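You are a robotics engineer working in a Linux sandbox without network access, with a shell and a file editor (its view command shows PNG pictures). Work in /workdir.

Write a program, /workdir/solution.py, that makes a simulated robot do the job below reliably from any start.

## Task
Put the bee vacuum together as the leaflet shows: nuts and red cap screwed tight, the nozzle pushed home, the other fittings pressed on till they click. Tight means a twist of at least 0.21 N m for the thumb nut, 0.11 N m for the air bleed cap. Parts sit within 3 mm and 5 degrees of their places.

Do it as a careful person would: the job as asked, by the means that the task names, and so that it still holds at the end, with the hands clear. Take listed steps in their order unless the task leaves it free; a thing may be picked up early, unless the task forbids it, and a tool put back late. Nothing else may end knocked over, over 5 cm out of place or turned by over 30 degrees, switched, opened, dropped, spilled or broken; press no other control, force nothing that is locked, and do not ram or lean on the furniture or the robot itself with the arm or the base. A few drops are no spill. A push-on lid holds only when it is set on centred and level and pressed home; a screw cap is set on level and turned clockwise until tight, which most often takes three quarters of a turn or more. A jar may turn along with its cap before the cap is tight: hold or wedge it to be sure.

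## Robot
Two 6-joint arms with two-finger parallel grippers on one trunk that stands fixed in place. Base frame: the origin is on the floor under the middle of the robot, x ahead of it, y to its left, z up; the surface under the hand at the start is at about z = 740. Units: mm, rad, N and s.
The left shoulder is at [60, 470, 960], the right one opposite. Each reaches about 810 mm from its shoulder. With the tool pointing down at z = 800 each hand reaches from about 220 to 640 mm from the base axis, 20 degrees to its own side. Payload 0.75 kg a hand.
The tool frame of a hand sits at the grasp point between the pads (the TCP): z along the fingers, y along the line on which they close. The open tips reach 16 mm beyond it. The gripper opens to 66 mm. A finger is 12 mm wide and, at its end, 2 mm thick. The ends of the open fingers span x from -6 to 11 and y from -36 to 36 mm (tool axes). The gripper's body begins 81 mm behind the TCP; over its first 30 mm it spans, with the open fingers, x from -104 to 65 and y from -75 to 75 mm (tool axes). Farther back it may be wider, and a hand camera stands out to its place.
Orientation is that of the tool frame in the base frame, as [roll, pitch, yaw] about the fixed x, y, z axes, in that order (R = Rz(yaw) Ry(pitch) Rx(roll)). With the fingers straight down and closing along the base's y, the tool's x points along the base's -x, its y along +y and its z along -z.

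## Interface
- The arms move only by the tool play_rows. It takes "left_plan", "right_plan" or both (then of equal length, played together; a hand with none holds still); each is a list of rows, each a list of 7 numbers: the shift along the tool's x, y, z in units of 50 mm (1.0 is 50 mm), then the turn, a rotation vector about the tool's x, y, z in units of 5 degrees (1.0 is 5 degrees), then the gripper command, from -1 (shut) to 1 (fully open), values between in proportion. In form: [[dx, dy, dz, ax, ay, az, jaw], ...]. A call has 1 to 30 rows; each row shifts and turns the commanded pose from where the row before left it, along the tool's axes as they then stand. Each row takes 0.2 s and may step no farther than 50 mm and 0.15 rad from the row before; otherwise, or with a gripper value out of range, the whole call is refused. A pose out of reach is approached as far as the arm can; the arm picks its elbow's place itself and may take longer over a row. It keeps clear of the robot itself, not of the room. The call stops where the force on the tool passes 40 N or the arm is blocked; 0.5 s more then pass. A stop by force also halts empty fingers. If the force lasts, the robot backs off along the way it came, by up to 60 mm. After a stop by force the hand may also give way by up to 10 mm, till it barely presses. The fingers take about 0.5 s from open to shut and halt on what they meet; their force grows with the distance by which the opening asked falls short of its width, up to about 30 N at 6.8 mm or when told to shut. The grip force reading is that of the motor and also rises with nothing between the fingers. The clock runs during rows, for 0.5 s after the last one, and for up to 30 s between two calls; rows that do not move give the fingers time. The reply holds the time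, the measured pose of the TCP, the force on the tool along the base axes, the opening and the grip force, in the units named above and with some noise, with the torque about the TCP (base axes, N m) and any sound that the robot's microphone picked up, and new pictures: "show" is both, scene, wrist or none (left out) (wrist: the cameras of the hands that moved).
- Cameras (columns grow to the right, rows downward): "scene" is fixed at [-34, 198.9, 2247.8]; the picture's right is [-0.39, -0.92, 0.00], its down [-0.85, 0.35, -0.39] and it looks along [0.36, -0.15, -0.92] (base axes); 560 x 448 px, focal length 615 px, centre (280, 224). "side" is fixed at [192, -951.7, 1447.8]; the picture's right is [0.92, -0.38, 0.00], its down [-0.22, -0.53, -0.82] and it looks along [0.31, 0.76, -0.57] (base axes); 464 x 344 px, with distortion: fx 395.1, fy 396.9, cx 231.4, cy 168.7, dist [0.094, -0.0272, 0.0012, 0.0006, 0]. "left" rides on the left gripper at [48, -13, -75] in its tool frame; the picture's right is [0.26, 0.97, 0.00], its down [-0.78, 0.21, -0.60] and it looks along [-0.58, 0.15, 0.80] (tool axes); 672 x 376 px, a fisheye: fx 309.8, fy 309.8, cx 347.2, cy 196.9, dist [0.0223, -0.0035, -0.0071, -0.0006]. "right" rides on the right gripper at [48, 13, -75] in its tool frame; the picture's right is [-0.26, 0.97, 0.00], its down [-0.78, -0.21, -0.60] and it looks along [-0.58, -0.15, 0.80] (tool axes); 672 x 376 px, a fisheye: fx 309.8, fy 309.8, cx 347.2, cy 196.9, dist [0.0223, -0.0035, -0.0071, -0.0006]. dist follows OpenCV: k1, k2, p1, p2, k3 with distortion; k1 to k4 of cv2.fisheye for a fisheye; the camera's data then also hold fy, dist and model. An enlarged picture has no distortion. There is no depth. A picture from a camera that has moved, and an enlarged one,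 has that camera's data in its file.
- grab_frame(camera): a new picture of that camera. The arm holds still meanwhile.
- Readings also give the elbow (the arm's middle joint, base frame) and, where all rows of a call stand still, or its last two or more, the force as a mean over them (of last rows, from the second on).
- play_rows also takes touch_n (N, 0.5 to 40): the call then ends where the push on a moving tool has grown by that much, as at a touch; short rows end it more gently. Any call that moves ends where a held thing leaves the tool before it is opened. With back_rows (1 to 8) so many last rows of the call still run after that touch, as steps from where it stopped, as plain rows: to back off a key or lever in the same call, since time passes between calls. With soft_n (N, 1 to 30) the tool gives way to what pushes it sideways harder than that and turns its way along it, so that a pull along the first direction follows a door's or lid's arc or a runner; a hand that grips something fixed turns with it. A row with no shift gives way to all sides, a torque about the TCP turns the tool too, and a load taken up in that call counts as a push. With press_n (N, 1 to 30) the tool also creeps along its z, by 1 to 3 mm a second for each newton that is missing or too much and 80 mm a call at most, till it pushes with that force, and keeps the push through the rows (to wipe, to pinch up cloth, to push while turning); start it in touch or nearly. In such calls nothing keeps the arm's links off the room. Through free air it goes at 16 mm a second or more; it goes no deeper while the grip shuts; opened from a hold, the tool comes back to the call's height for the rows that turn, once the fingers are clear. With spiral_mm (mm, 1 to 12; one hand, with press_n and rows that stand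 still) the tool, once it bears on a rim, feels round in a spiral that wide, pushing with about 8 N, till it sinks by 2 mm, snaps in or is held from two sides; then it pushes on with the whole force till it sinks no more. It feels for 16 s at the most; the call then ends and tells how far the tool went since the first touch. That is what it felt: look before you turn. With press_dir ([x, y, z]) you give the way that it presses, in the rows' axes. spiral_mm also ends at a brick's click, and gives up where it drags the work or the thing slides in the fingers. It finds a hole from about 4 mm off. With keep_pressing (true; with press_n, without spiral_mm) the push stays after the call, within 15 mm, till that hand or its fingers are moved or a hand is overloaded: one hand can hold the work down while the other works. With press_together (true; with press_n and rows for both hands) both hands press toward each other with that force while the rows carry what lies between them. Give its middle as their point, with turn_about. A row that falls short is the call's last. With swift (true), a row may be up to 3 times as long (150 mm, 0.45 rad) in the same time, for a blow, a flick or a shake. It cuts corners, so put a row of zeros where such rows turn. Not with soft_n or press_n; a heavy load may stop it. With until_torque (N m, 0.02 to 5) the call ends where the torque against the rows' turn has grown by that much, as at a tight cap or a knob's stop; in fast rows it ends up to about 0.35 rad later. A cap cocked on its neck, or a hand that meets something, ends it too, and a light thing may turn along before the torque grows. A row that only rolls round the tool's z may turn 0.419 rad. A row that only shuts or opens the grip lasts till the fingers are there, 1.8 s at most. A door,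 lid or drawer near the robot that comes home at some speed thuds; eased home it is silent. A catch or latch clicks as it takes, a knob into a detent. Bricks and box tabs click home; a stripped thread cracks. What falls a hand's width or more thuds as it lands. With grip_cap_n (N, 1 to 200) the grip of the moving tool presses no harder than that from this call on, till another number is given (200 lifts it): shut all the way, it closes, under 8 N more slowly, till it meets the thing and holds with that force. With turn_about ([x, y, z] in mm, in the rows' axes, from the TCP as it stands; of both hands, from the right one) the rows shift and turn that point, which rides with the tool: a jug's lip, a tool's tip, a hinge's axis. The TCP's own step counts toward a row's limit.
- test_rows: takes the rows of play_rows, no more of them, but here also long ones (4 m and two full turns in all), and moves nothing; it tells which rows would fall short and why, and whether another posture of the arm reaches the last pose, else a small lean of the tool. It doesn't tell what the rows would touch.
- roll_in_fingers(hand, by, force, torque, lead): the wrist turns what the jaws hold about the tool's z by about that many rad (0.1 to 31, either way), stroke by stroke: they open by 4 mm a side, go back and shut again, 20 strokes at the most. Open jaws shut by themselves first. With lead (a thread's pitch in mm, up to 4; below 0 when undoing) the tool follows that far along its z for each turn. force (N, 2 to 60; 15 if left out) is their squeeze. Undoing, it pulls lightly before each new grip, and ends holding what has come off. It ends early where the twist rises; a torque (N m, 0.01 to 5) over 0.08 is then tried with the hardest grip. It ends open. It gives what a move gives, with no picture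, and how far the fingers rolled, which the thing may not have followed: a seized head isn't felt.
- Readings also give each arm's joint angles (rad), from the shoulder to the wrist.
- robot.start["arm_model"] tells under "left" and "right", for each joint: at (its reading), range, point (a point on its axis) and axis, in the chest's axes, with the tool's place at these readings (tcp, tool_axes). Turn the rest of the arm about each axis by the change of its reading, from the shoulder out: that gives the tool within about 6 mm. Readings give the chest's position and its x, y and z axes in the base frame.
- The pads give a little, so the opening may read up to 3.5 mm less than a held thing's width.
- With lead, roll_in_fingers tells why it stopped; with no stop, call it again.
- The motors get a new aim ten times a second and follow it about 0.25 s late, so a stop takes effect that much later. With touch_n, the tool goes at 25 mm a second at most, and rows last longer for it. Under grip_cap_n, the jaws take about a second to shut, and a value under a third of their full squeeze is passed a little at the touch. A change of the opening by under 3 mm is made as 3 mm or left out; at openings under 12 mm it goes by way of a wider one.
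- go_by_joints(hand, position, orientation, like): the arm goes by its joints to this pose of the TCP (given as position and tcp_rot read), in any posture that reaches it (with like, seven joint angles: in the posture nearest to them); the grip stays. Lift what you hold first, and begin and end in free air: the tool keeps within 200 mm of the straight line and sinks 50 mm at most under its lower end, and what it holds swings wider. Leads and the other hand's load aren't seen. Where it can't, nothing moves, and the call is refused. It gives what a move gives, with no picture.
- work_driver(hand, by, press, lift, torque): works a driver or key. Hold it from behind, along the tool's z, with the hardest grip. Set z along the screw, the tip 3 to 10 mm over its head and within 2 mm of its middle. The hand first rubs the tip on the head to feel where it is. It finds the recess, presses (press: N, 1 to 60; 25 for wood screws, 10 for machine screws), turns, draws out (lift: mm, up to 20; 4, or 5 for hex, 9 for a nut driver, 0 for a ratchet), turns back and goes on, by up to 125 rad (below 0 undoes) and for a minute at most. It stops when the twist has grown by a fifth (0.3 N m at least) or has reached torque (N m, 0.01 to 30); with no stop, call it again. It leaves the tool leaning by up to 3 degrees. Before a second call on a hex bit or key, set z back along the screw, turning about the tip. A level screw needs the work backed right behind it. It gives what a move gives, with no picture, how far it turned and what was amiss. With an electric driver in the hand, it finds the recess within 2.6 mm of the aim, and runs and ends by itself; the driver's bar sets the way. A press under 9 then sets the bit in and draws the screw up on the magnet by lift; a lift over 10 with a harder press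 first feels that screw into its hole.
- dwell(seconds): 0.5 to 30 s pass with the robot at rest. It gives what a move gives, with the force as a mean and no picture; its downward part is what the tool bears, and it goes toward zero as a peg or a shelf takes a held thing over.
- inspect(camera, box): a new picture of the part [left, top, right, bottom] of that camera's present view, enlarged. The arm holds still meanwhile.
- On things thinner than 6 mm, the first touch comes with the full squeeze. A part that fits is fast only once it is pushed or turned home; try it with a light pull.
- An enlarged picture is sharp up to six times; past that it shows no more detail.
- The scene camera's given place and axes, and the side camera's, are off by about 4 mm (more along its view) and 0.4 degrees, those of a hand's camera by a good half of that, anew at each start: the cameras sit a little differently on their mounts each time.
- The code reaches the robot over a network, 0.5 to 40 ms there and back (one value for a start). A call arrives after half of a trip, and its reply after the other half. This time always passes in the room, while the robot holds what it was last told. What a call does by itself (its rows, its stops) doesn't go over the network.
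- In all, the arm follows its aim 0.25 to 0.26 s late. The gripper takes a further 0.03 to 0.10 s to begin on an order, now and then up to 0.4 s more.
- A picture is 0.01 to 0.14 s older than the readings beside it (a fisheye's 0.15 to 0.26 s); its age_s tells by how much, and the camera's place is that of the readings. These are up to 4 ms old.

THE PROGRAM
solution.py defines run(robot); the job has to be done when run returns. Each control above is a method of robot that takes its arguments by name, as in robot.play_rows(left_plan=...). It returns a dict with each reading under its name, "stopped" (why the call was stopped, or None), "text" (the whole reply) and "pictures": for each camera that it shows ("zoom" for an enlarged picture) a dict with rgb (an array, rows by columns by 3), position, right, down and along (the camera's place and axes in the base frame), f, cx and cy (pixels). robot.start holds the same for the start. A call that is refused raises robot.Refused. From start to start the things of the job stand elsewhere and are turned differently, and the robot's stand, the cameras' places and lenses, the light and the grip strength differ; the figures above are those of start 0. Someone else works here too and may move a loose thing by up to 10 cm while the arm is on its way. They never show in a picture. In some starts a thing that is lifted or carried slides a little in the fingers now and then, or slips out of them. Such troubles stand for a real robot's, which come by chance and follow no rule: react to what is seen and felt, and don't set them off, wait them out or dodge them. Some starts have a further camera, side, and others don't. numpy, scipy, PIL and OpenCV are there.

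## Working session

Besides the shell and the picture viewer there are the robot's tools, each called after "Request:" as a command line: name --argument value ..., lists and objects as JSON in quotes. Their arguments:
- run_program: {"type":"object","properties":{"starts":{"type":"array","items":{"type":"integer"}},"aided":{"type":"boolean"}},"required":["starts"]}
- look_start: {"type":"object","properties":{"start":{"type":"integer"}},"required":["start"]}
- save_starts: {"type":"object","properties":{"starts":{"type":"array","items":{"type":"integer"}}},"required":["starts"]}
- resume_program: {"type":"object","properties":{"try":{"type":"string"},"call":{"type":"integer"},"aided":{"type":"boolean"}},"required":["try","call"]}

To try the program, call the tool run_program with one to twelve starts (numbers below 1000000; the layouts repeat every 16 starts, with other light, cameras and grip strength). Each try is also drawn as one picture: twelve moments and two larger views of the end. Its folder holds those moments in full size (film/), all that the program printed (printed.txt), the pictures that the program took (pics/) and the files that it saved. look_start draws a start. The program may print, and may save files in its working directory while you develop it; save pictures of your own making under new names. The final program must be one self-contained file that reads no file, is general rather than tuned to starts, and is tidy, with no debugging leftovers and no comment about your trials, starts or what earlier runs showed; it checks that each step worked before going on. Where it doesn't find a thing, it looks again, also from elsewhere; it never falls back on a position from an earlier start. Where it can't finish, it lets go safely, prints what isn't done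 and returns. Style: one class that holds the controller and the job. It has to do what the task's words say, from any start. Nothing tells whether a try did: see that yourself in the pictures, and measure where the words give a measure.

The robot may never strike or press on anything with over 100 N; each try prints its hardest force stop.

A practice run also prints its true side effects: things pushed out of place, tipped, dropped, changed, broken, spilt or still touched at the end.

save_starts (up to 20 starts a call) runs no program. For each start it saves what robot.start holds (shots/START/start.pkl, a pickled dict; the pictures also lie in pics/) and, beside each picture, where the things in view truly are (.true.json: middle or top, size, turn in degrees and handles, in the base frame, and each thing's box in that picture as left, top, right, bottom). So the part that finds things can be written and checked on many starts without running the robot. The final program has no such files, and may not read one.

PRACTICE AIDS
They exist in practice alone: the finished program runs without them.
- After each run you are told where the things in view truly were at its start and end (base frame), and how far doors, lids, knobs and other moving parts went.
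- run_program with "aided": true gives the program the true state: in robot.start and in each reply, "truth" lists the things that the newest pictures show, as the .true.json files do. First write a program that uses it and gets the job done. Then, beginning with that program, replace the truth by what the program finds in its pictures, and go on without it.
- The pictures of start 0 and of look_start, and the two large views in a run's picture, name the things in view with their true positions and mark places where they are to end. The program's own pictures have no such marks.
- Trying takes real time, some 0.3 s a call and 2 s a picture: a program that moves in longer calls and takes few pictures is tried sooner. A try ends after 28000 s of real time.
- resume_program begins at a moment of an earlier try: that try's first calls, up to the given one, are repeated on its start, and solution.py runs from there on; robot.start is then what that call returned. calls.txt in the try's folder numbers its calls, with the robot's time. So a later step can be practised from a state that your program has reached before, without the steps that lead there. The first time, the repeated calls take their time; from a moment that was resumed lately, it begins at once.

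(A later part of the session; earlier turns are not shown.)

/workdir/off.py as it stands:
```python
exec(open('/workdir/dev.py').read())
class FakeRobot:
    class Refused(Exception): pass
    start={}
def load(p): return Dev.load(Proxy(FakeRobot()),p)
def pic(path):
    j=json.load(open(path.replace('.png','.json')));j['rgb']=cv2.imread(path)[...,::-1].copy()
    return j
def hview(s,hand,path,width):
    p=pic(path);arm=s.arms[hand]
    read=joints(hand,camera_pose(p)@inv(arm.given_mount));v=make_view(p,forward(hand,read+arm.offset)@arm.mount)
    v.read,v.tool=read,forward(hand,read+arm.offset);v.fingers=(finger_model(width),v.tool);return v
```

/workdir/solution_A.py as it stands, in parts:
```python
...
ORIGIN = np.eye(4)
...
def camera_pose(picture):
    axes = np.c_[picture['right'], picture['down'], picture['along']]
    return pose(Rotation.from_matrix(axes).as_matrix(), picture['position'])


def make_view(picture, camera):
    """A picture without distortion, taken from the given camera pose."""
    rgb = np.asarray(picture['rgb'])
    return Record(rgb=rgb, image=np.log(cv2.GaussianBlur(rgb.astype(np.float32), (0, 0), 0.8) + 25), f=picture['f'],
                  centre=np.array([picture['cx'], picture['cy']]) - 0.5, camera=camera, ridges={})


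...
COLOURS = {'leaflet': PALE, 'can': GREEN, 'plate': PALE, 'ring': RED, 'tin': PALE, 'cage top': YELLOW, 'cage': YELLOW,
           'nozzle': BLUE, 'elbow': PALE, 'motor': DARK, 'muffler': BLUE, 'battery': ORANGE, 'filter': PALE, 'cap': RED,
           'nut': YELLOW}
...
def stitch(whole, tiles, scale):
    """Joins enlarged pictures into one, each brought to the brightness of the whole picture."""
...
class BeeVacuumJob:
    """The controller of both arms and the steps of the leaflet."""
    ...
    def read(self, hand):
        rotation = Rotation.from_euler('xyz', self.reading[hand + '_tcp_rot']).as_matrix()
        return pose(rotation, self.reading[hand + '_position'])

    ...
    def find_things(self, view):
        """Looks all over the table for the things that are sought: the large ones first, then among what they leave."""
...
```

Request:
run_program --starts '[48,49,51,61,57,58,46,47,52,59]'

```text
start 48: the program ran to its end; ended at 2003 s after 1288 calls; force stops 0; side effects: none; picture: runs/079_start48/film.png
truly, at the start (base frame, mm): vacuum can middle [457.0, -60.0, 808.0], turned -169.0 degrees; mesh catch cage middle [682.0, 127.0, 790.0], turned 149.0 degrees; seal ring middle [367.0, 169.0, 744.0], turned -90.0 degrees; vacuum top plate middle [383.0, -322.0, 753.0], turned -87.0 degrees; fan filter middle [457.0, 312.0, 749.0], turned 53.0 degrees; suction nozzle middle [450.0, -484.0, 765.0], turned -90.0 degrees; catch cage top middle [644.0, 307.0, 751.0], turned 71.0 degrees; thumb nut middle [388.0, 314.0, 748.0], turned 174.0 degrees; thumb nut middle [397.0, 400.0, 748.0], turned 158.0 degrees; thumb nut middle [439.0, 467.0, 748.0], turned 8.0 degrees; air bleed cap middle [302.0, 358.0, 748.0], turned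 124.0 degrees; fan motor middle [556.0, -244.0, 777.0], turned -42.0 degrees; exhaust muffler middle [572.0, -363.0, 753.0], turned -143.0 degrees; battery pack middle [627.0, 3.0, 765.0], turned 91.0 degrees; inlet elbow middle [656.0, -545.0, 761.0], turned -68.0 degrees
truly, at the end (base frame, mm): vacuum can middle [368.0, 139.0, 808.0], turned -60.0 degrees; mesh catch cage middle [357.0, 133.0, 796.0], turned -79.0 degrees; seal ring middle [358.0, 133.0, 859.0], turned -148.0 degrees; vacuum top plate middle [369.0, 140.0, 876.0], turned -60.0 degrees; fan filter middle [356.0, 184.0, 878.0], turned 24.0 degrees; suction nozzle middle [275.0, 85.0, 922.0], turned -58.0 degrees; catch cage top middle [357.0, 133.0, 851.0], turned 147.0 degrees; thumb nut middle [282.0, 195.0, 877.0], turned -65.0 degrees; thumb nut middle [442.0, 182.0, 877.0], turned -141.0 degrees; thumb nut middle [374.0, 36.0, 877.0], turned 94.0 degrees; air bleed cap middle [308.0, 105.0, 877.0], turned -99.0 degrees; fan motor middle [356.0, 184.0, 907.0], turned -118.0 degrees; exhaust muffler middle [356.0, 184.0, 947.0], turned -25.0 degrees; battery pack middle [400.0, 101.0, 894.0], turned -59.0 degrees; inlet elbow middle [333.0, 119.0, 903.0], turned -60.0 degrees
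Ring: trying again, since the left arm was stopped: stopped in row 23 (left hand): the held thing left the tool; the commanded pose is now the measured one.
Nut 3: trying again, since the nut sits askew in the fingers.
Battery: trying again, since the left hand is held up by something.
Battery: trying again, since the left hand is held up by something.
The bee vacuum is put together.

start 49: the program ran to its end; ended at 2070 s after 1374 calls; force stops 0; side effects: none; picture: runs/079_start49/film.png
truly, at the start (base frame, mm): vacuum can middle [468.0, -159.0, 808.0], turned -88.0 degrees; mesh catch cage middle [671.0, -68.0, 790.0], turned 48.0 degrees; seal ring middle [368.0, 62.0, 744.0], turned -93.0 degrees; vacuum top plate middle [383.0, -423.0, 753.0], turned 77.0 degrees; fan filter middle [300.0, 205.0, 749.0], turned 29.0 degrees; suction nozzle middle [450.0, -584.0, 765.0], turned -90.0 degrees; catch cage top middle [583.0, 240.0, 751.0], turned 173.0 degrees; thumb nut middle [427.0, 193.0, 748.0], turned 115.0 degrees; thumb nut middle [385.0, 272.0, 748.0], turned 22.0 degrees; thumb nut middle [357.0, 336.0, 748.0], turned 75.0 degrees; air bleed cap middle [666.0, 136.0, 748.0], turned -65.0 degrees; fan motor middle [575.0, -411.0, 777.0], turned 168.0 degrees; exhaust muffler middle [657.0, -499.0, 753.0], turned -7.0 degrees; battery pack middle [605.0, -671.0, 765.0], turned 29.0 degrees; inlet elbow middle [588.0, -316.0, 761.0], turned 117.0 degrees
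truly, at the end (base frame, mm): vacuum can middle [371.0, 132.0, 808.0], turned -58.0 degrees; mesh catch cage middle [359.0, 126.0, 796.0], turned -136.0 degrees; seal ring middle [360.0, 127.0, 859.0], turned -112.0 degrees; vacuum top plate middle [372.0, 132.0, 876.0], turned -58.0 degrees; fan filter middle [358.0, 175.0, 878.0], turned 33.0 degrees; suction nozzle middle [279.0, 73.0, 922.0], turned -56.0 degrees; catch cage top middle [359.0, 126.0, 851.0], turned -95.0 degrees; thumb nut middle [380.0, 29.0, 877.0], turned -155.0 degrees; thumb nut middle [283.0, 185.0, 877.0], turned 162.0 degrees; thumb nut middle [443.0, 177.0, 877.0], turned 154.0 degrees; air bleed cap middle [312.0, 94.0, 877.0], turned -28.0 degrees; fan motor middle [357.0, 175.0, 907.0], turned -62.0 degrees; exhaust muffler middle [357.0, 175.0, 947.0], turned 69.0 degrees; battery pack middle [403.0, 93.0, 894.0], turned 123.0 degrees; inlet elbow middle [336.0, 110.0, 903.0], turned -58.0 degrees
Filter: trying again, since the filter does not sit in its seat.
The bee vacuum is put together.

start 51: the program ran to its end; ended at 2136 s after 1437 calls; force stops 0; side effects: none; picture: runs/079_start51/film.png
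truly, at the start (base frame, mm): vacuum can middle [483.0, -210.0, 808.0], turned -90.0 degrees; mesh catch cage middle [626.0, -27.0, 790.0], turned -9.0 degrees; seal ring middle [409.0, 13.0, 744.0], turned -96.0 degrees; vacuum top plate middle [378.0, -470.0, 753.0], turned 93.0 degrees; fan filter middle [426.0, 331.0, 749.0], turned 5.0 degrees; suction nozzle middle [450.0, -634.0, 765.0], turned -90.0 degrees; catch cage top middle [582.0, 177.0, 751.0], turned 160.0 degrees; thumb nut middle [409.0, 184.0, 748.0], turned 47.0 degrees; thumb nut middle [321.0, 214.0, 748.0], turned -138.0 degrees; thumb nut middle [307.0, 272.0, 748.0], turned -3.0 degrees; air bleed cap middle [479.0, 174.0, 748.0], turned 9.0 degrees; fan motor middle [314.0, -644.0, 777.0], turned -18.0 degrees; exhaust muffler middle [655.0, -177.0, 753.0], turned 57.0 degrees; battery pack middle [412.0, -764.0, 765.0], turned 144.0 degrees; inlet elbow middle [628.0, -546.0, 761.0], turned 101.0 degrees
truly, at the end (base frame, mm): vacuum can middle [372.0, 134.0, 808.0], turned -59.0 degrees; mesh catch cage middle [360.0, 129.0, 796.0], turned -66.0 degrees; seal ring middle [361.0, 129.0, 859.0], turned -95.0 degrees; vacuum top plate middle [372.0, 135.0, 876.0], turned -59.0 degrees; fan filter middle [358.0, 179.0, 878.0], turned -25.0 degrees; suction nozzle middle [278.0, 79.0, 921.0], turned -58.0 degrees; catch cage top middle [360.0, 129.0, 851.0], turned 42.0 degrees; thumb nut middle [285.0, 190.0, 877.0], turned -169.0 degrees; thumb nut middle [379.0, 31.0, 877.0], turned -73.0 degrees; thumb nut middle [445.0, 178.0, 877.0], turned 143.0 degrees; air bleed cap middle [311.0, 99.0, 877.0], turned 157.0 degrees; fan motor middle [358.0, 178.0, 907.0], turned 112.0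 degrees; exhaust muffler middle [358.0, 178.0, 947.0], turned 132.0 degrees; battery pack middle [403.0, 96.0, 894.0], turned 121.0 degrees; inlet elbow middle [336.0, 114.0, 903.0], turned -60.0 degrees
Filter: trying again, since the filter does not sit in its seat.
Elbow: trying again, since the elbow does not sit in its seat.
The bee vacuum is put together.

start 61: the program ran to its end; ended at 2112 s after 1375 calls; force stops 0; side effects: none; picture: runs/079_start61/film.png
truly, at the start (base frame, mm): vacuum can middle [409.0, -70.0, 808.0], turned -69.0 degrees; mesh catch cage middle [629.0, 52.0, 790.0], turned -113.0 degrees; seal ring middle [324.0, 178.0, 744.0], turned -81.0 degrees; vacuum top plate middle [347.0, -331.0, 753.0], turned -5.0 degrees; fan filter middle [526.0, 351.0, 749.0], turned -157.0 degrees; suction nozzle middle [400.0, -484.0, 765.0], turned -90.0 degrees; catch cage top middle [613.0, 198.0, 751.0], turned -73.0 degrees; thumb nut middle [243.0, -64.0, 748.0], turned 130.0 degrees; thumb nut middle [454.0, 201.0, 748.0], turned -158.0 degrees; thumb nut middle [448.0, 405.0, 748.0], turned 73.0 degrees; air bleed cap middle [354.0, 332.0, 748.0], turned 166.0 degrees; fan motor middle [590.0, -111.0, 777.0], turned 145.0 degrees; exhaust muffler middle [558.0, -356.0, 753.0], turned 136.0 degrees; battery pack middle [324.0, -618.0, 765.0], turned 14.0 degrees; inlet elbow middle [551.0, -233.0, 757.0], turned 121.0 degrees
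truly, at the end (base frame, mm): vacuum can middle [367.0, 139.0, 808.0], turned -65.0 degrees; mesh catch cage middle [356.0, 134.0, 796.0], turned -163.0 degrees; seal ring middle [355.0, 134.0, 859.0], turned -164.0 degrees; vacuum top plate middle [368.0, 138.0, 876.0], turned -65.0 degrees; fan filter middle [360.0, 183.0, 878.0], turned 168.0 degrees; suction nozzle middle [269.0, 91.0, 922.0], turned -63.0 degrees; catch cage top middle [356.0, 134.0, 851.0], turned -91.0 degrees; thumb nut middle [363.0, 35.0, 877.0], turned 173.0 degrees; thumb nut middle [286.0, 203.0, 877.0], turned -17.0 degrees; thumb nut middle [444.0, 174.0, 877.0], turned -178.0 degrees; air bleed cap middle [304.0, 109.0, 877.0], turned -63.0 degrees; fan motor middle [359.0, 183.0, 907.0], turned -139.0 degrees; exhaust muffler middle [359.0, 183.0, 947.0], turned 177.0 degrees; battery pack middle [394.0, 96.0, 894.0], turned -66.0 degrees; inlet elbow middle [330.0, 121.0, 903.0], turned -65.0 degrees
Nut 3: trying again, since the nut is not where it was seen.
Elbow: trying again, since the left arm was stopped: stopped in row 2 (left hand): the held thing left the tool; the commanded pose is now the measured one.
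Elbow: trying again, since the elbow does not click home.
The bee vacuum is put together.

start 57: the program ran to its end; ended at 713 s after 458 calls; force stops 0; side effects: none; picture: runs/079_start57/film.png
truly, at the start (base frame, mm): vacuum can middle [452.0, 141.0, 808.0], turned -88.0 degrees; mesh catch cage middle [402.0, 536.0, 790.0], turned -98.0 degrees; seal ring middle [399.0, 355.0, 744.0], turned -86.0 degrees; vacuum top plate middle [413.0, -103.0, 753.0], turned 101.0 degrees; fan filter middle [278.0, 495.0, 749.0], turned 77.0 degrees; suction nozzle middle [400.0, -284.0, 765.0], turned -90.0 degrees; catch cage top middle [675.0, 400.0, 751.0], turned -175.0 degrees; thumb nut middle [249.0, 319.0, 748.0], turned -134.0 degrees; thumb nut middle [558.0, 599.0, 748.0], turned -166.0 degrees; thumb nut middle [544.0, 315.0, 748.0], turned -15.0 degrees; air bleed cap middle [427.0, 674.0, 748.0], turned -132.0 degrees; fan motor middle [669.0, 284.0, 777.0], turned 85.0 degrees; exhaust muffler middle [288.0, -322.0, 753.0], turned 4.0 degrees; battery pack middle [595.0, 137.0, 765.0], turned 150.0 degrees; inlet elbow middle [548.0, -291.0, 757.0], turned 28.0 degrees; bee vacuum leaflet middle [753.0, -64.0, 873.0], turned -91.0 degrees
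truly, at the end (base frame, mm): vacuum can middle [385.0, 138.0, 808.0], turned -52.0 degrees; mesh catch cage middle [375.0, 130.0, 796.0], turned -109.0 degrees; seal ring middle [374.0, 129.0, 859.0], turned -148.0 degrees; vacuum top plate middle [386.0, 137.0, 876.0], turned -52.0 degrees; fan filter middle [278.0, 495.0, 749.0], turned 77.0 degrees; suction nozzle middle [400.0, -284.0, 765.0], turned -90.0 degrees; catch cage top middle [375.0, 130.0, 851.0], turned 177.0 degrees; thumb nut middle [452.0, 190.0, 879.0], turned -125.0 degrees; thumb nut middle [558.0, 599.0, 748.0], turned -166.0 degrees; thumb nut middle [292.0, 182.0, 879.0], turned -29.0 degrees; air bleed cap middle [427.0, 674.0, 748.0], turned -132.0 degrees; fan motor middle [669.0, 284.0, 777.0], turned 85.0 degrees; exhaust muffler middle [288.0, -322.0, 753.0], turned 4.0 degrees; battery pack middle [595.0, 137.0, 765.0], turned 150.0 degrees; inlet elbow middle [548.0, -291.0, 757.0], turned 28.0 degrees; honeycomb pack middle [350.0, -810.0, 753.0], turned -86.0 degrees
Nut 2: trying again, since the fingers shut to 0.0 mm on the nut.
Nut 3: trying again, since no hand can bring the nut to its place.
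Nut 3: trying again, since no hand can bring the nut to its place.
Nut 3: trying again, since no hand can bring the nut to its place.
Nut 3: trying again, since no hand can bring the nut to its place.
Nut 3: trying again, since no hand can bring the nut to its place.
Giving up, since no hand can bring the nut to its place. Not done: nut 3, tightening nut 1, tightening nut 2, tightening nut 3, checking nut 1, checking nut 2, checking nut 3, cap, tightening the cap, filter, motor, battery, muffler, elbow, nozzle.

start 58: the program ran to its end; ended at 2610 s after 1758 calls; force stops 0; side effects: none; picture: runs/079_start58/film.png
truly, at the start (base frame, mm): vacuum can middle [433.0, -60.0, 808.0], turned -90.0 degrees; mesh catch cage middle [637.0, 89.0, 790.0], turned -167.0 degrees; seal ring middle [399.0, 170.0, 744.0], turned -95.0 degrees; vacuum top plate middle [378.0, -298.0, 753.0], turned -96.0 degrees; fan filter middle [634.0, 235.0, 749.0], turned -31.0 degrees; suction nozzle middle [400.0, -484.0, 765.0], turned -90.0 degrees; catch cage top middle [540.0, 340.0, 751.0], turned -176.0 degrees; thumb nut middle [371.0, 313.0, 748.0], turned -179.0 degrees; thumb nut middle [272.0, -18.0, 748.0], turned -101.0 degrees; thumb nut middle [316.0, 412.0, 748.0], turned 120.0 degrees; air bleed cap middle [254.0, 250.0, 748.0], turned 50.0 degrees; fan motor middle [591.0, -277.0, 777.0], turned -1.0 degrees; exhaust muffler middle [568.0, -589.0, 753.0], turned 161.0 degrees; battery pack middle [580.0, -75.0, 765.0], turned 47.0 degrees; inlet elbow middle [527.0, -479.0, 769.0], turned -95.0 degrees
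truly, at the end (base frame, mm): vacuum can middle [364.0, 139.0, 808.0], turned -62.0 degrees; mesh catch cage middle [354.0, 132.0, 796.0], turned -148.0 degrees; seal ring middle [353.0, 133.0, 859.0], turned -132.0 degrees; vacuum top plate middle [366.0, 139.0, 876.0], turned -62.0 degrees; fan filter middle [355.0, 184.0, 878.0], turned -64.0 degrees; suction nozzle middle [269.0, 88.0, 922.0], turned -61.0 degrees; catch cage top middle [354.0, 132.0, 851.0], turned 165.0 degrees; thumb nut middle [280.0, 199.0, 877.0], turned 11.0 degrees; thumb nut middle [366.0, 36.0, 877.0], turned -22.0 degrees; thumb nut middle [440.0, 179.0, 877.0], turned -103.0 degrees; air bleed cap middle [304.0, 107.0, 877.0], turned 115.0 degrees; fan motor middle [355.0, 183.0, 907.0], turned 114.0 degrees; exhaust muffler middle [355.0, 183.0, 947.0], turned 123.0 degrees; battery pack middle [395.0, 99.0, 894.0], turned 118.0 degrees; inlet elbow middle [329.0, 120.0, 903.0], turned -62.0 degrees
Ring: trying again, since the left arm was stopped: stopped in row 8 (left hand): the held thing left the tool; the commanded pose is now the measured one.
Plate: trying again, since the right arm was stopped: stopped in row 9 (right hand): the held thing left the tool; the commanded pose is now the measured one.
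Nut 2: trying again, since the nut sits askew in the fingers.
Nut 2: trying again, since the left arm was stopped: stopped in row 10 (left hand): the held thing left the tool; the commanded pose is now the measured one.
Elbow: trying again, since the right arm was stopped: stopped in row 8 (right hand): the held thing left the tool; the commanded pose is now the measured one.
Nozzle: trying again, since the nozzle is not home.
The bee vacuum is put together.

start 46: the program ran to its end; ended at 1859 s after 1195 calls; force stops 0; side effects: none; picture: runs/079_start46/film.png
truly, at the start (base frame, mm): vacuum can middle [523.0, -137.0, 808.0], turned -92.0 degrees; mesh catch cage middle [627.0, 107.0, 790.0], turned 1.0 degrees; seal ring middle [456.0, 108.0, 744.0], turned -94.0 degrees; vacuum top plate middle [431.0, -390.0, 753.0], turned -86.0 degrees; fan filter middle [492.0, 309.0, 749.0], turned 174.0 degrees; suction nozzle middle [500.0, -534.0, 765.0], turned -90.0 degrees; catch cage top middle [716.0, 241.0, 751.0], turned -90.0 degrees; thumb nut middle [366.0, -96.0, 748.0], turned 12.0 degrees; thumb nut middle [503.0, 247.0, 748.0], turned 8.0 degrees; thumb nut middle [532.0, 383.0, 748.0], turned -157.0 degrees; air bleed cap middle [589.0, 346.0, 748.0], turned -40.0 degrees; fan motor middle [673.0, -98.0, 777.0], turned -158.0 degrees; exhaust muffler middle [672.0, -368.0, 753.0], turned -135.0 degrees; battery pack middle [588.0, -389.0, 765.0], turned 146.0 degrees; inlet elbow middle [556.0, -659.0, 761.0], turned -88.0 degrees
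truly, at the end (base frame, mm): vacuum can middle [370.0, 138.0, 808.0], turned -58.0 degrees; mesh catch cage middle [359.0, 130.0, 796.0], turned 51.0 degrees; seal ring middle [360.0, 130.0, 859.0], turned -111.0 degrees; vacuum top plate middle [371.0, 138.0, 876.0], turned -58.0 degrees; fan filter middle [357.0, 180.0, 878.0], turned 147.0 degrees; suction nozzle middle [278.0, 79.0, 922.0], turned -56.0 degrees; catch cage top middle [359.0, 130.0, 851.0], turned -120.0 degrees; thumb nut middle [442.0, 183.0, 877.0], turned -52.0 degrees; thumb nut middle [380.0, 35.0, 877.0], turned 114.0 degrees; thumb nut middle [282.0, 191.0, 877.0], turned -59.0 degrees; air bleed cap middle [311.0, 100.0, 877.0], turned 74.0 degrees; fan motor middle [356.0, 181.0, 907.0], turned -138.0 degrees; exhaust muffler middle [356.0, 181.0, 947.0], turned -89.0 degrees; battery pack middle [402.0, 100.0, 894.0], turned 121.0 degrees; inlet elbow middle [335.0, 115.0, 903.0], turned -58.0 degrees
The bee vacuum is put together.

start 47: the program ran to its end; ended at 2197 s after 1435 calls; force stops 0; side effects: none; picture: runs/079_start47/film.png
truly, at the start (base frame, mm): vacuum can middle [483.0, -110.0, 808.0], turned -90.0 degrees; mesh catch cage middle [698.0, 74.0, 790.0], turned -168.0 degrees; seal ring middle [418.0, 111.0, 744.0], turned -89.0 degrees; vacuum top plate middle [378.0, -347.0, 753.0], turned -1.0 degrees; fan filter middle [440.0, 260.0, 749.0], turned -53.0 degrees; suction nozzle middle [450.0, -534.0, 765.0], turned -90.0 degrees; catch cage top middle [570.0, 151.0, 751.0], turned -90.0 degrees; thumb nut middle [506.0, 291.0, 748.0], turned 78.0 degrees; thumb nut middle [349.0, -22.0, 748.0], turned -95.0 degrees;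 thumb nut middle [312.0, 272.0, 748.0], turned -9.0 degrees; air bleed cap middle [584.0, 268.0, 748.0], turned -144.0 degrees; fan motor middle [330.0, -115.0, 777.0], turned -125.0 degrees; exhaust muffler middle [631.0, -164.0, 753.0], turned -14.0 degrees; battery pack middle [578.0, -272.0, 765.0], turned -93.0 degrees; inlet elbow middle [598.0, -388.0, 761.0], turned -152.0 degrees
truly, at the end (base frame, mm): vacuum can middle [369.0, 138.0, 808.0], turned -65.0 degrees; mesh catch cage middle [358.0, 133.0, 796.0], turned -96.0 degrees; seal ring middle [357.0, 134.0, 859.0], turned -119.0 degrees; vacuum top plate middle [370.0, 138.0, 876.0], turned -65.0 degrees; fan filter middle [361.0, 182.0, 878.0], turned -74.0 degrees; suction nozzle middle [270.0, 90.0, 921.0], turned -64.0 degrees; catch cage top middle [358.0, 133.0, 851.0], turned -109.0 degrees; thumb nut middle [288.0, 201.0, 877.0], turned -153.0 degrees; thumb nut middle [367.0, 34.0, 877.0], turned -86.0 degrees; thumb nut middle [446.0, 174.0, 877.0], turned 146.0 degrees; air bleed cap middle [306.0, 108.0, 877.0], turned -13.0 degrees; fan motor middle [360.0, 183.0, 907.0], turned -116.0 degrees; exhaust muffler middle [360.0, 183.0, 947.0], turned 43.0 degrees; battery pack middle [396.0, 97.0, 894.0], turned -64.0 degrees; inlet elbow middle [332.0, 120.0, 903.0], turned -64.0 degrees
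Cage: trying again, since the nut is not where it was seen.
Nozzle: trying again, since the elbow has come loose.
Nozzle: trying again, since the left arm was stopped: stopped in row 2 (left hand): the held thing left the tool; the commanded pose is now the measured one.
Nozzle: trying again, since the left arm was stopped: stopped in row 2 (left hand): the held thing left the tool; the commanded pose is now the measured one.
Nozzle: trying again, since the left arm was stopped: stopped in row 2 (left hand): the held thing left the tool; the commanded pose is now the measured one.
Nozzle: trying again, since the left arm was stopped: stopped in row 3 (left hand): the held thing left the tool; the commanded pose is now the measured one.
Giving up, since the left arm was stopped: stopped in row 2 (left hand): the held thing left the tool; the commanded pose is now the measured one. Not done: nozzle.

start 52: the program ran to its end; ended at 1988 s after 1319 calls; force stops 0; side effects: none; picture: runs/079_start52/film.png
truly, at the start (base frame, mm): vacuum can middle [392.0, -127.0, 808.0], turned -173.0 degrees; mesh catch cage middle [659.0, 71.0, 790.0], turned -175.0 degrees; seal ring middle [392.0, 157.0, 744.0], turned -83.0 degrees; vacuum top plate middle [388.0, -362.0, 753.0], turned -87.0 degrees; fan filter middle [411.0, 303.0, 749.0], turned 109.0 degrees; suction nozzle middle [450.0, -534.0, 765.0], turned -90.0 degrees; catch cage top middle [570.0, 236.0, 751.0], turned -72.0 degrees; thumb nut middle [527.0, 50.0, 748.0], turned 92.0 degrees; thumb nut middle [456.0, 396.0, 748.0], turned -51.0 degrees; thumb nut middle [268.0, 64.0, 748.0], turned -101.0 degrees; air bleed cap middle [554.0, 350.0, 748.0], turned -16.0 degrees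; fan motor middle [684.0, -578.0, 777.0], turned 127.0 degrees; exhaust muffler middle [356.0, -574.0, 753.0], turned -10.0 degrees; battery pack middle [583.0, -134.0, 765.0], turned -6.0 degrees; inlet elbow middle [524.0, -667.0, 761.0], turned 33.0 degrees
truly, at the end (base frame, mm): vacuum can middle [364.0, 138.0, 808.0], turned -56.0 degrees; mesh catch cage middle [354.0, 132.0, 796.0], turned -138.0 degrees; seal ring middle [353.0, 131.0, 859.0], turned -47.0 degrees; vacuum top plate middle [366.0, 138.0, 876.0], turned -56.0 degrees; fan filter middle [351.0, 180.0, 878.0], turned 81.0 degrees; suction nozzle middle [273.0, 80.0, 922.0], turned -58.0 degrees; catch cage top middle [354.0, 132.0, 851.0], turned 9.0 degrees; thumb nut middle [376.0, 36.0, 877.0], turned 164.0 degrees; thumb nut middle [435.0, 185.0, 877.0], turned 79.0 degrees; thumb nut middle [275.0, 189.0, 877.0], turned 57.0 degrees; air bleed cap middle [307.0, 99.0, 877.0], turned 102.0 degrees; fan motor middle [350.0, 181.0, 907.0], turned -98.0 degrees; exhaust muffler middle [350.0, 181.0, 947.0], turned 104.0 degrees; battery pack middle [398.0, 101.0, 894.0], turned -56.0 degrees; inlet elbow middle [331.0, 116.0, 903.0], turned -58.0 degrees
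Ring: trying again, since the left arm was stopped: stopped in row 7 (left hand): the held thing left the tool; the commanded pose is now the measured one.
Muffler: trying again, since the fingers do not get round the muffler.
The bee vacuum is put together.

start 59: the program ran to its end; ended at 1857 s after 1234 calls; force stops 0; side effects: none; picture: runs/079_start59/film.png
truly, at the start (base frame, mm): vacuum can middle [435.0, 29.0, 808.0], turned -172.0 degrees; mesh catch cage middle [747.0, 196.0, 790.0], turned 134.0 degrees; seal ring middle [374.0, 255.0, 744.0], turned -90.0 degrees; vacuum top plate middle [427.0, -217.0, 753.0], turned -97.0 degrees; fan filter middle [478.0, 542.0, 749.0], turned -29.0 degrees; suction nozzle middle [450.0, -384.0, 765.0], turned -90.0 degrees; catch cage top middle [549.0, 295.0, 751.0], turned -53.0 degrees; thumb nut middle [355.0, 397.0, 748.0], turned 78.0 degrees; thumb nut middle [673.0, 332.0, 748.0], turned -24.0 degrees; thumb nut middle [421.0, 465.0, 748.0], turned -58.0 degrees; air bleed cap middle [536.0, 403.0, 748.0], turned 15.0 degrees; fan motor middle [650.0, 62.0, 777.0], turned -155.0 degrees; exhaust muffler middle [583.0, -135.0, 753.0], turned 4.0 degrees; battery pack middle [404.0, -451.0, 765.0], turned 171.0 degrees; inlet elbow middle [534.0, -479.0, 761.0], turned 87.0 degrees
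truly, at the end (base frame, mm): vacuum can middle [368.0, 136.0, 808.0], turned -67.0 degrees; mesh catch cage middle [358.0, 130.0, 796.0], turned -140.0 degrees; seal ring middle [357.0, 132.0, 859.0], turned 11.0 degrees; vacuum top plate middle [369.0, 137.0, 876.0], turned -66.0 degrees; fan filter middle [361.0, 182.0, 878.0], turned -84.0 degrees; suction nozzle middle [268.0, 93.0, 922.0], turned -64.0 degrees; catch cage top middle [358.0, 130.0, 851.0], turned 18.0 degrees; thumb nut middle [446.0, 170.0, 877.0], turned 136.0 degrees; thumb nut middle [362.0, 33.0, 877.0], turned 74.0 degrees; thumb nut middle [289.0, 202.0, 877.0], turned 42.0 degrees; air bleed cap middle [304.0, 109.0, 877.0], turned 133.0 degrees; fan motor middle [361.0, 181.0, 907.0], turned 104.0 degrees; exhaust muffler middle [361.0, 181.0, 947.0], turned 13.0 degrees; battery pack middle [394.0, 94.0, 894.0], turned -66.0 degrees; inlet elbow middle [330.0, 120.0, 903.0], turned -67.0 degrees
Cage: trying again, since the cage is not where it was seen.
Motor: trying again, since the left arm was stopped: stopped in row 7 (left hand): the arm was blocked; the commanded pose is now the measured one.
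The bee vacuum is put together.
```

```bash
cd /workdir
ls runs/079_start57/pics | tail -5; ls runs/079_start47/pics | tail -60 | grep png | tr '\n' ' '; tail -75 runs/079_start47/calls.txt | tr '\n' ';'
```

```text
499_zoom.png
500_zoom.json
500_zoom.png
501_zoom.json
501_zoom.png
888_zoom.png 893_zoom.png 896_zoom.png 897_zoom.png 898_zoom.png 900_zoom.png 901_zoom.png 910_zoom.png 911_zoom.png 916_zoom.png 920_zoom.png 921_zoom.png 924_zoom.png 932_zoom.png 939_zoom.png 949_zoom.png 950_zoom.png 951_zoom.png 954_zoom.png 956_zoom.png 962_zoom.png 966_zoom.png 967_zoom.png 968_zoom.png 970_zoom.png 971_zoom.png 987_zoom.png 988_zoom.png 990_zoom.png 992_zoom.png 1361 2094.8 s play_rows;1362 2095.7 s play_rows;1363 2096.6 s play_rows;1364 2097.6 s play_rows;1365 2098.6 s play_rows;1366 2099.3 s go_by_joints;1367 2100.6 s play_rows;1368 2103.4 s play_rows;1369 2109.9 s play_rows;1370 2112.3 s play_rows;1371 2112.3 s grab_frame;1372 2112.3 s inspect;1373 2112.4 s inspect;1374 2112.4 s inspect;1375 2112.4 s inspect;1376 2112.5 s inspect;1377 2112.5 s inspect;1378 2112.5 s inspect;1379 2112.6 s inspect;1380 2112.6 s inspect;1381 2119.9 s play_rows;1382 2125.0 s play_rows;1383 2125.1 s inspect;1384 2125.5 s inspect;1385 2127.1 s play_rows;1386 2129.7 s play_rows;1387 2130.4 s play_rows;1388 2131.2 s play_rows;1389 2132.1 s play_rows;1390 2133.0 s play_rows;1391 2134.0 s play_rows;1392 2134.9 s play_rows;1393 2135.8 s play_rows;1394 2136.8 s play_rows;1395 2137.7 s play_rows;1396 2138.6 s play_rows;1397 2139.6 s play_rows;1398 2140.5 s play_rows;1399 2141.4 s play_rows;1400 2142.4 s play_rows;1401 2143.4 s play_rows;1402 2144.1 s go_by_joints;1403 2145.5 s play_rows;1404 2148.2 s play_rows;1405 2154.9 s play_rows;1406 2159.8 s play_rows;1407 2159.8 s grab_frame;1408 2159.9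 s inspect;1409 2159.9 s inspect;1410 2159.9 s inspect;1411 2160.0 s inspect;1412 2160.0 s inspect;1413 2160.0 s inspect;1414 2160.1 s inspect;1415 2160.1 s inspect;1416 2160.2 s inspect;1417 2167.5 s play_rows;1418 2169.8 s play_rows;1419 2169.9 s inspect;1420 2170.2 s inspect;1421 2172.1 s play_rows;1422 2174.6 s play_rows;1423 2175.6 s play_rows;1424 2176.5 s play_rows;1425 2177.5 s play_rows;1426 2178.4 s play_rows;1427 2179.3 s play_rows;1428 2180.3 s play_rows;1429 2181.7 s play_rows;1430 2183.5 s play_rows;1431 2184.2 s go_by_joints;1432 2185.6 s play_rows;1433 2188.5 s play_rows;1434 2195.1 s play_rows;1435 2197.2 s play_rows;
```

View /workdir/runs/079_start57/film.png

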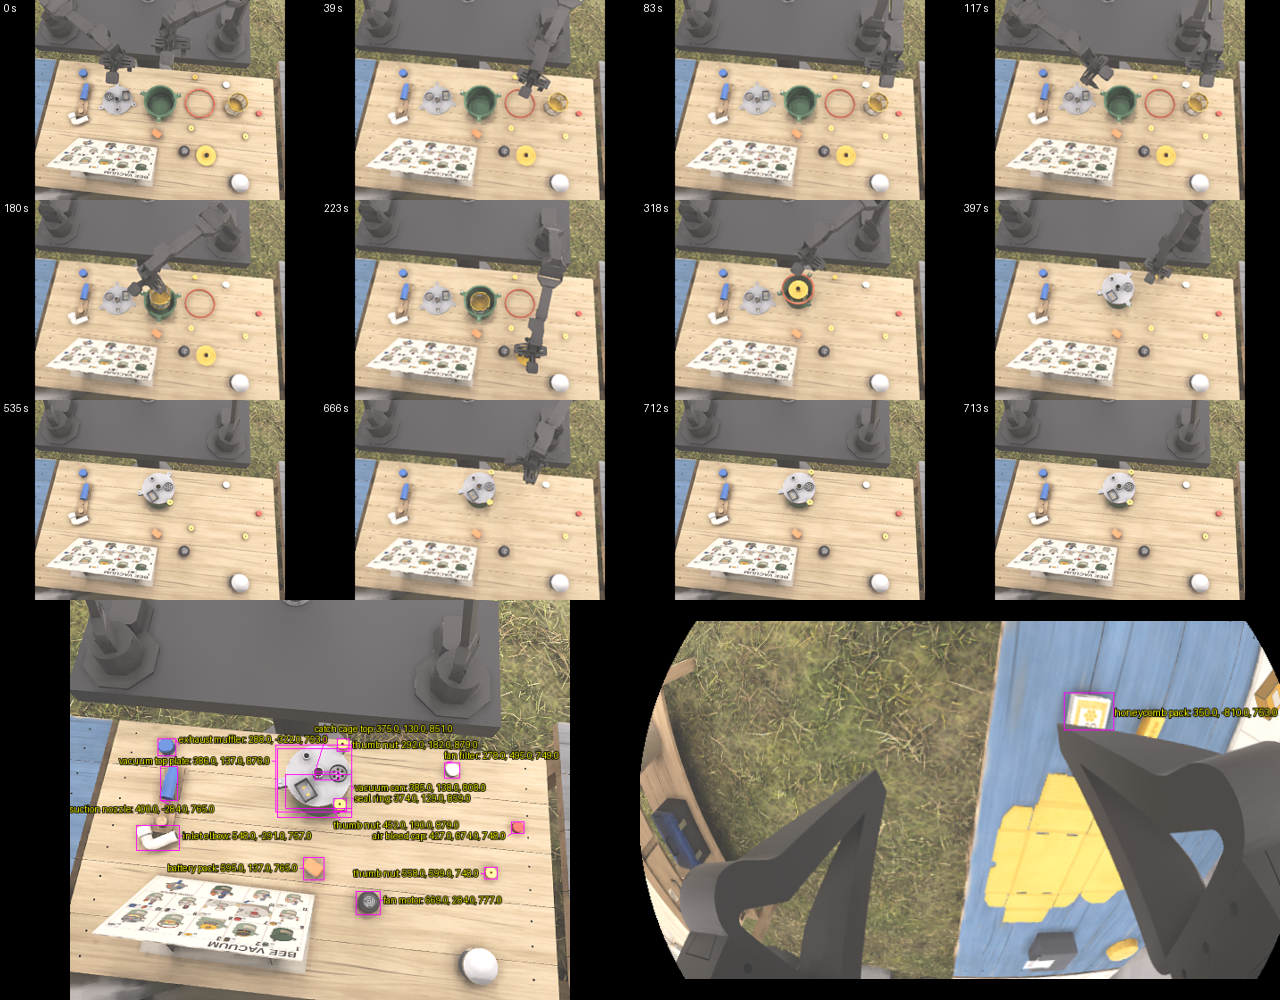

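View /workdir/runs/079_start47/film.png

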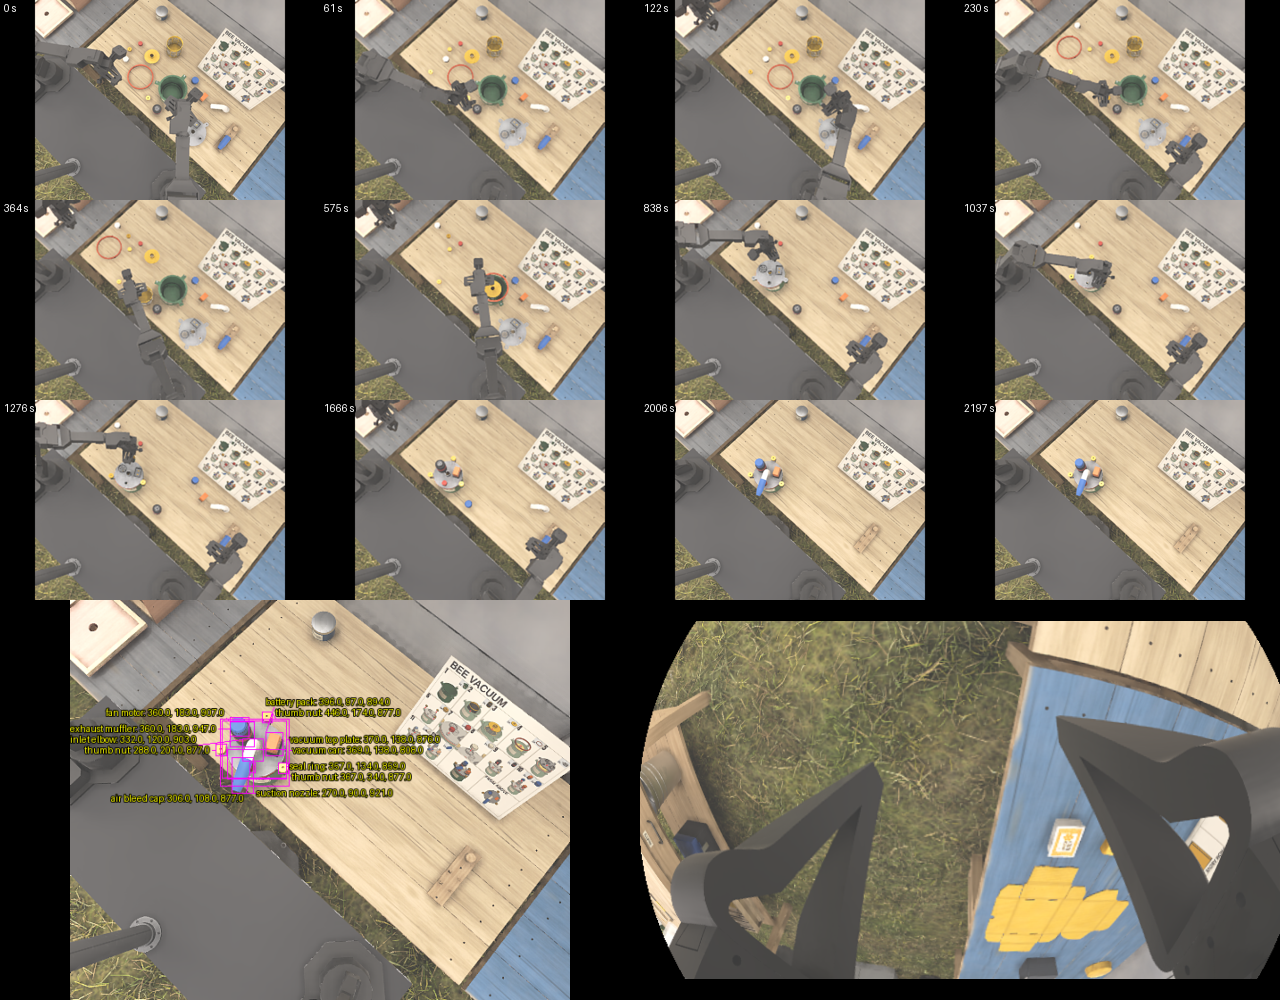

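```bash
cd /workdir && ls runs/079_start57/pics/*.png | xargs -n1 basename | tr '\n' ' ' | sed 's/_zoom.png//g'; cat > rs.py <<'E'
exec(open('/workdir/off.py').read())
import sys
D='/workdir/runs/%s/pics/'%sys.argv[1];fs=sorted(glob.glob(D+'*.png'),key=lambda f:int(os.path.basename(f).split('_')[0]))
sc=[i for i,f in enumerate(fs) if 'scene' in f and '000_' not in f]
def sview(i):
    p=stitch(pic(fs[i]),[pic(f) for f in fs[i+1:i+10]],3);return make_view(p,camera_pose(p))
s=BeeVacuumJob.__new__(BeeVacuumJob)
s.parts=[Record(kind=kind,T=None,seat=ORIGIN,built=kind=='can',fast=False,lost=True,sought=kind in COLOURS,misses=0) for kind in (*COLOURS,'nut','nut','board')]
s.table=None;v=sview(sc[0]);s.find_things(v)
for t in s.things: print(t.kind,t.T[:3,3].round())
cv2.imwrite('/tmp/sv.png',v.rgb[...,::-1])
E
python rs.py 079_start57
```

```text
000_left.png 000_right.png 000_scene.png 000_side.png 009_scene.png 010 011 012 013 014 015 016 017 018 022 023 026 030 033 036 040 046 047 050 054 057 059 062 066 070 073 075 081 084 085 086 089 090 095 096 111 112 114 116 136 139 140 141 144 145 159 160 162 163 164 167 170 176 180 181 182 184 185 195 196 199 201 211 214 218 220 228 232 233 234 236 237 259 260 263 266 273 276 277 279 280 281 284 285 299 300 305 312 319 326 332 336 338 349_scene.png 350 351 352 353 354 355 356 357 358 361 363 365 372 376 377 379 380 381 383 384 395 396 401 408 420 428 438 445 452_scene.png 453 454 455 456 457 458 459 460 461 462_scene.png 463 464 465 466 467 468 469 470 471 472_scene.png 473 474 475 476 477 478 479 480 481 482_scene.png 483 484 485 486 487 488 489 490 491 492_scene.png 493 494 495 496 497 498 499 500 501 leaflet [651. -46. 740.]
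can [432. 155. 740.]
plate [421. -85. 740.]
ring [390. 370. 740.]
tin [782. 572. 740.]
cage top [667. 416. 740.]
cage [393. 550. 740.]
nozzle [ 442. -266.  765.]
elbow [ 528. -314.  763.]
motor [661. 299. 740.]
muffler [ 285. -305.  740.]
battery [588. 152. 740.]
filter [269. 510. 740.]
cap [416. 690. 740.]
nut [241. 333. 740.]
nut [ 203. -446.  740.]
nut [452. 787. 740.]
```

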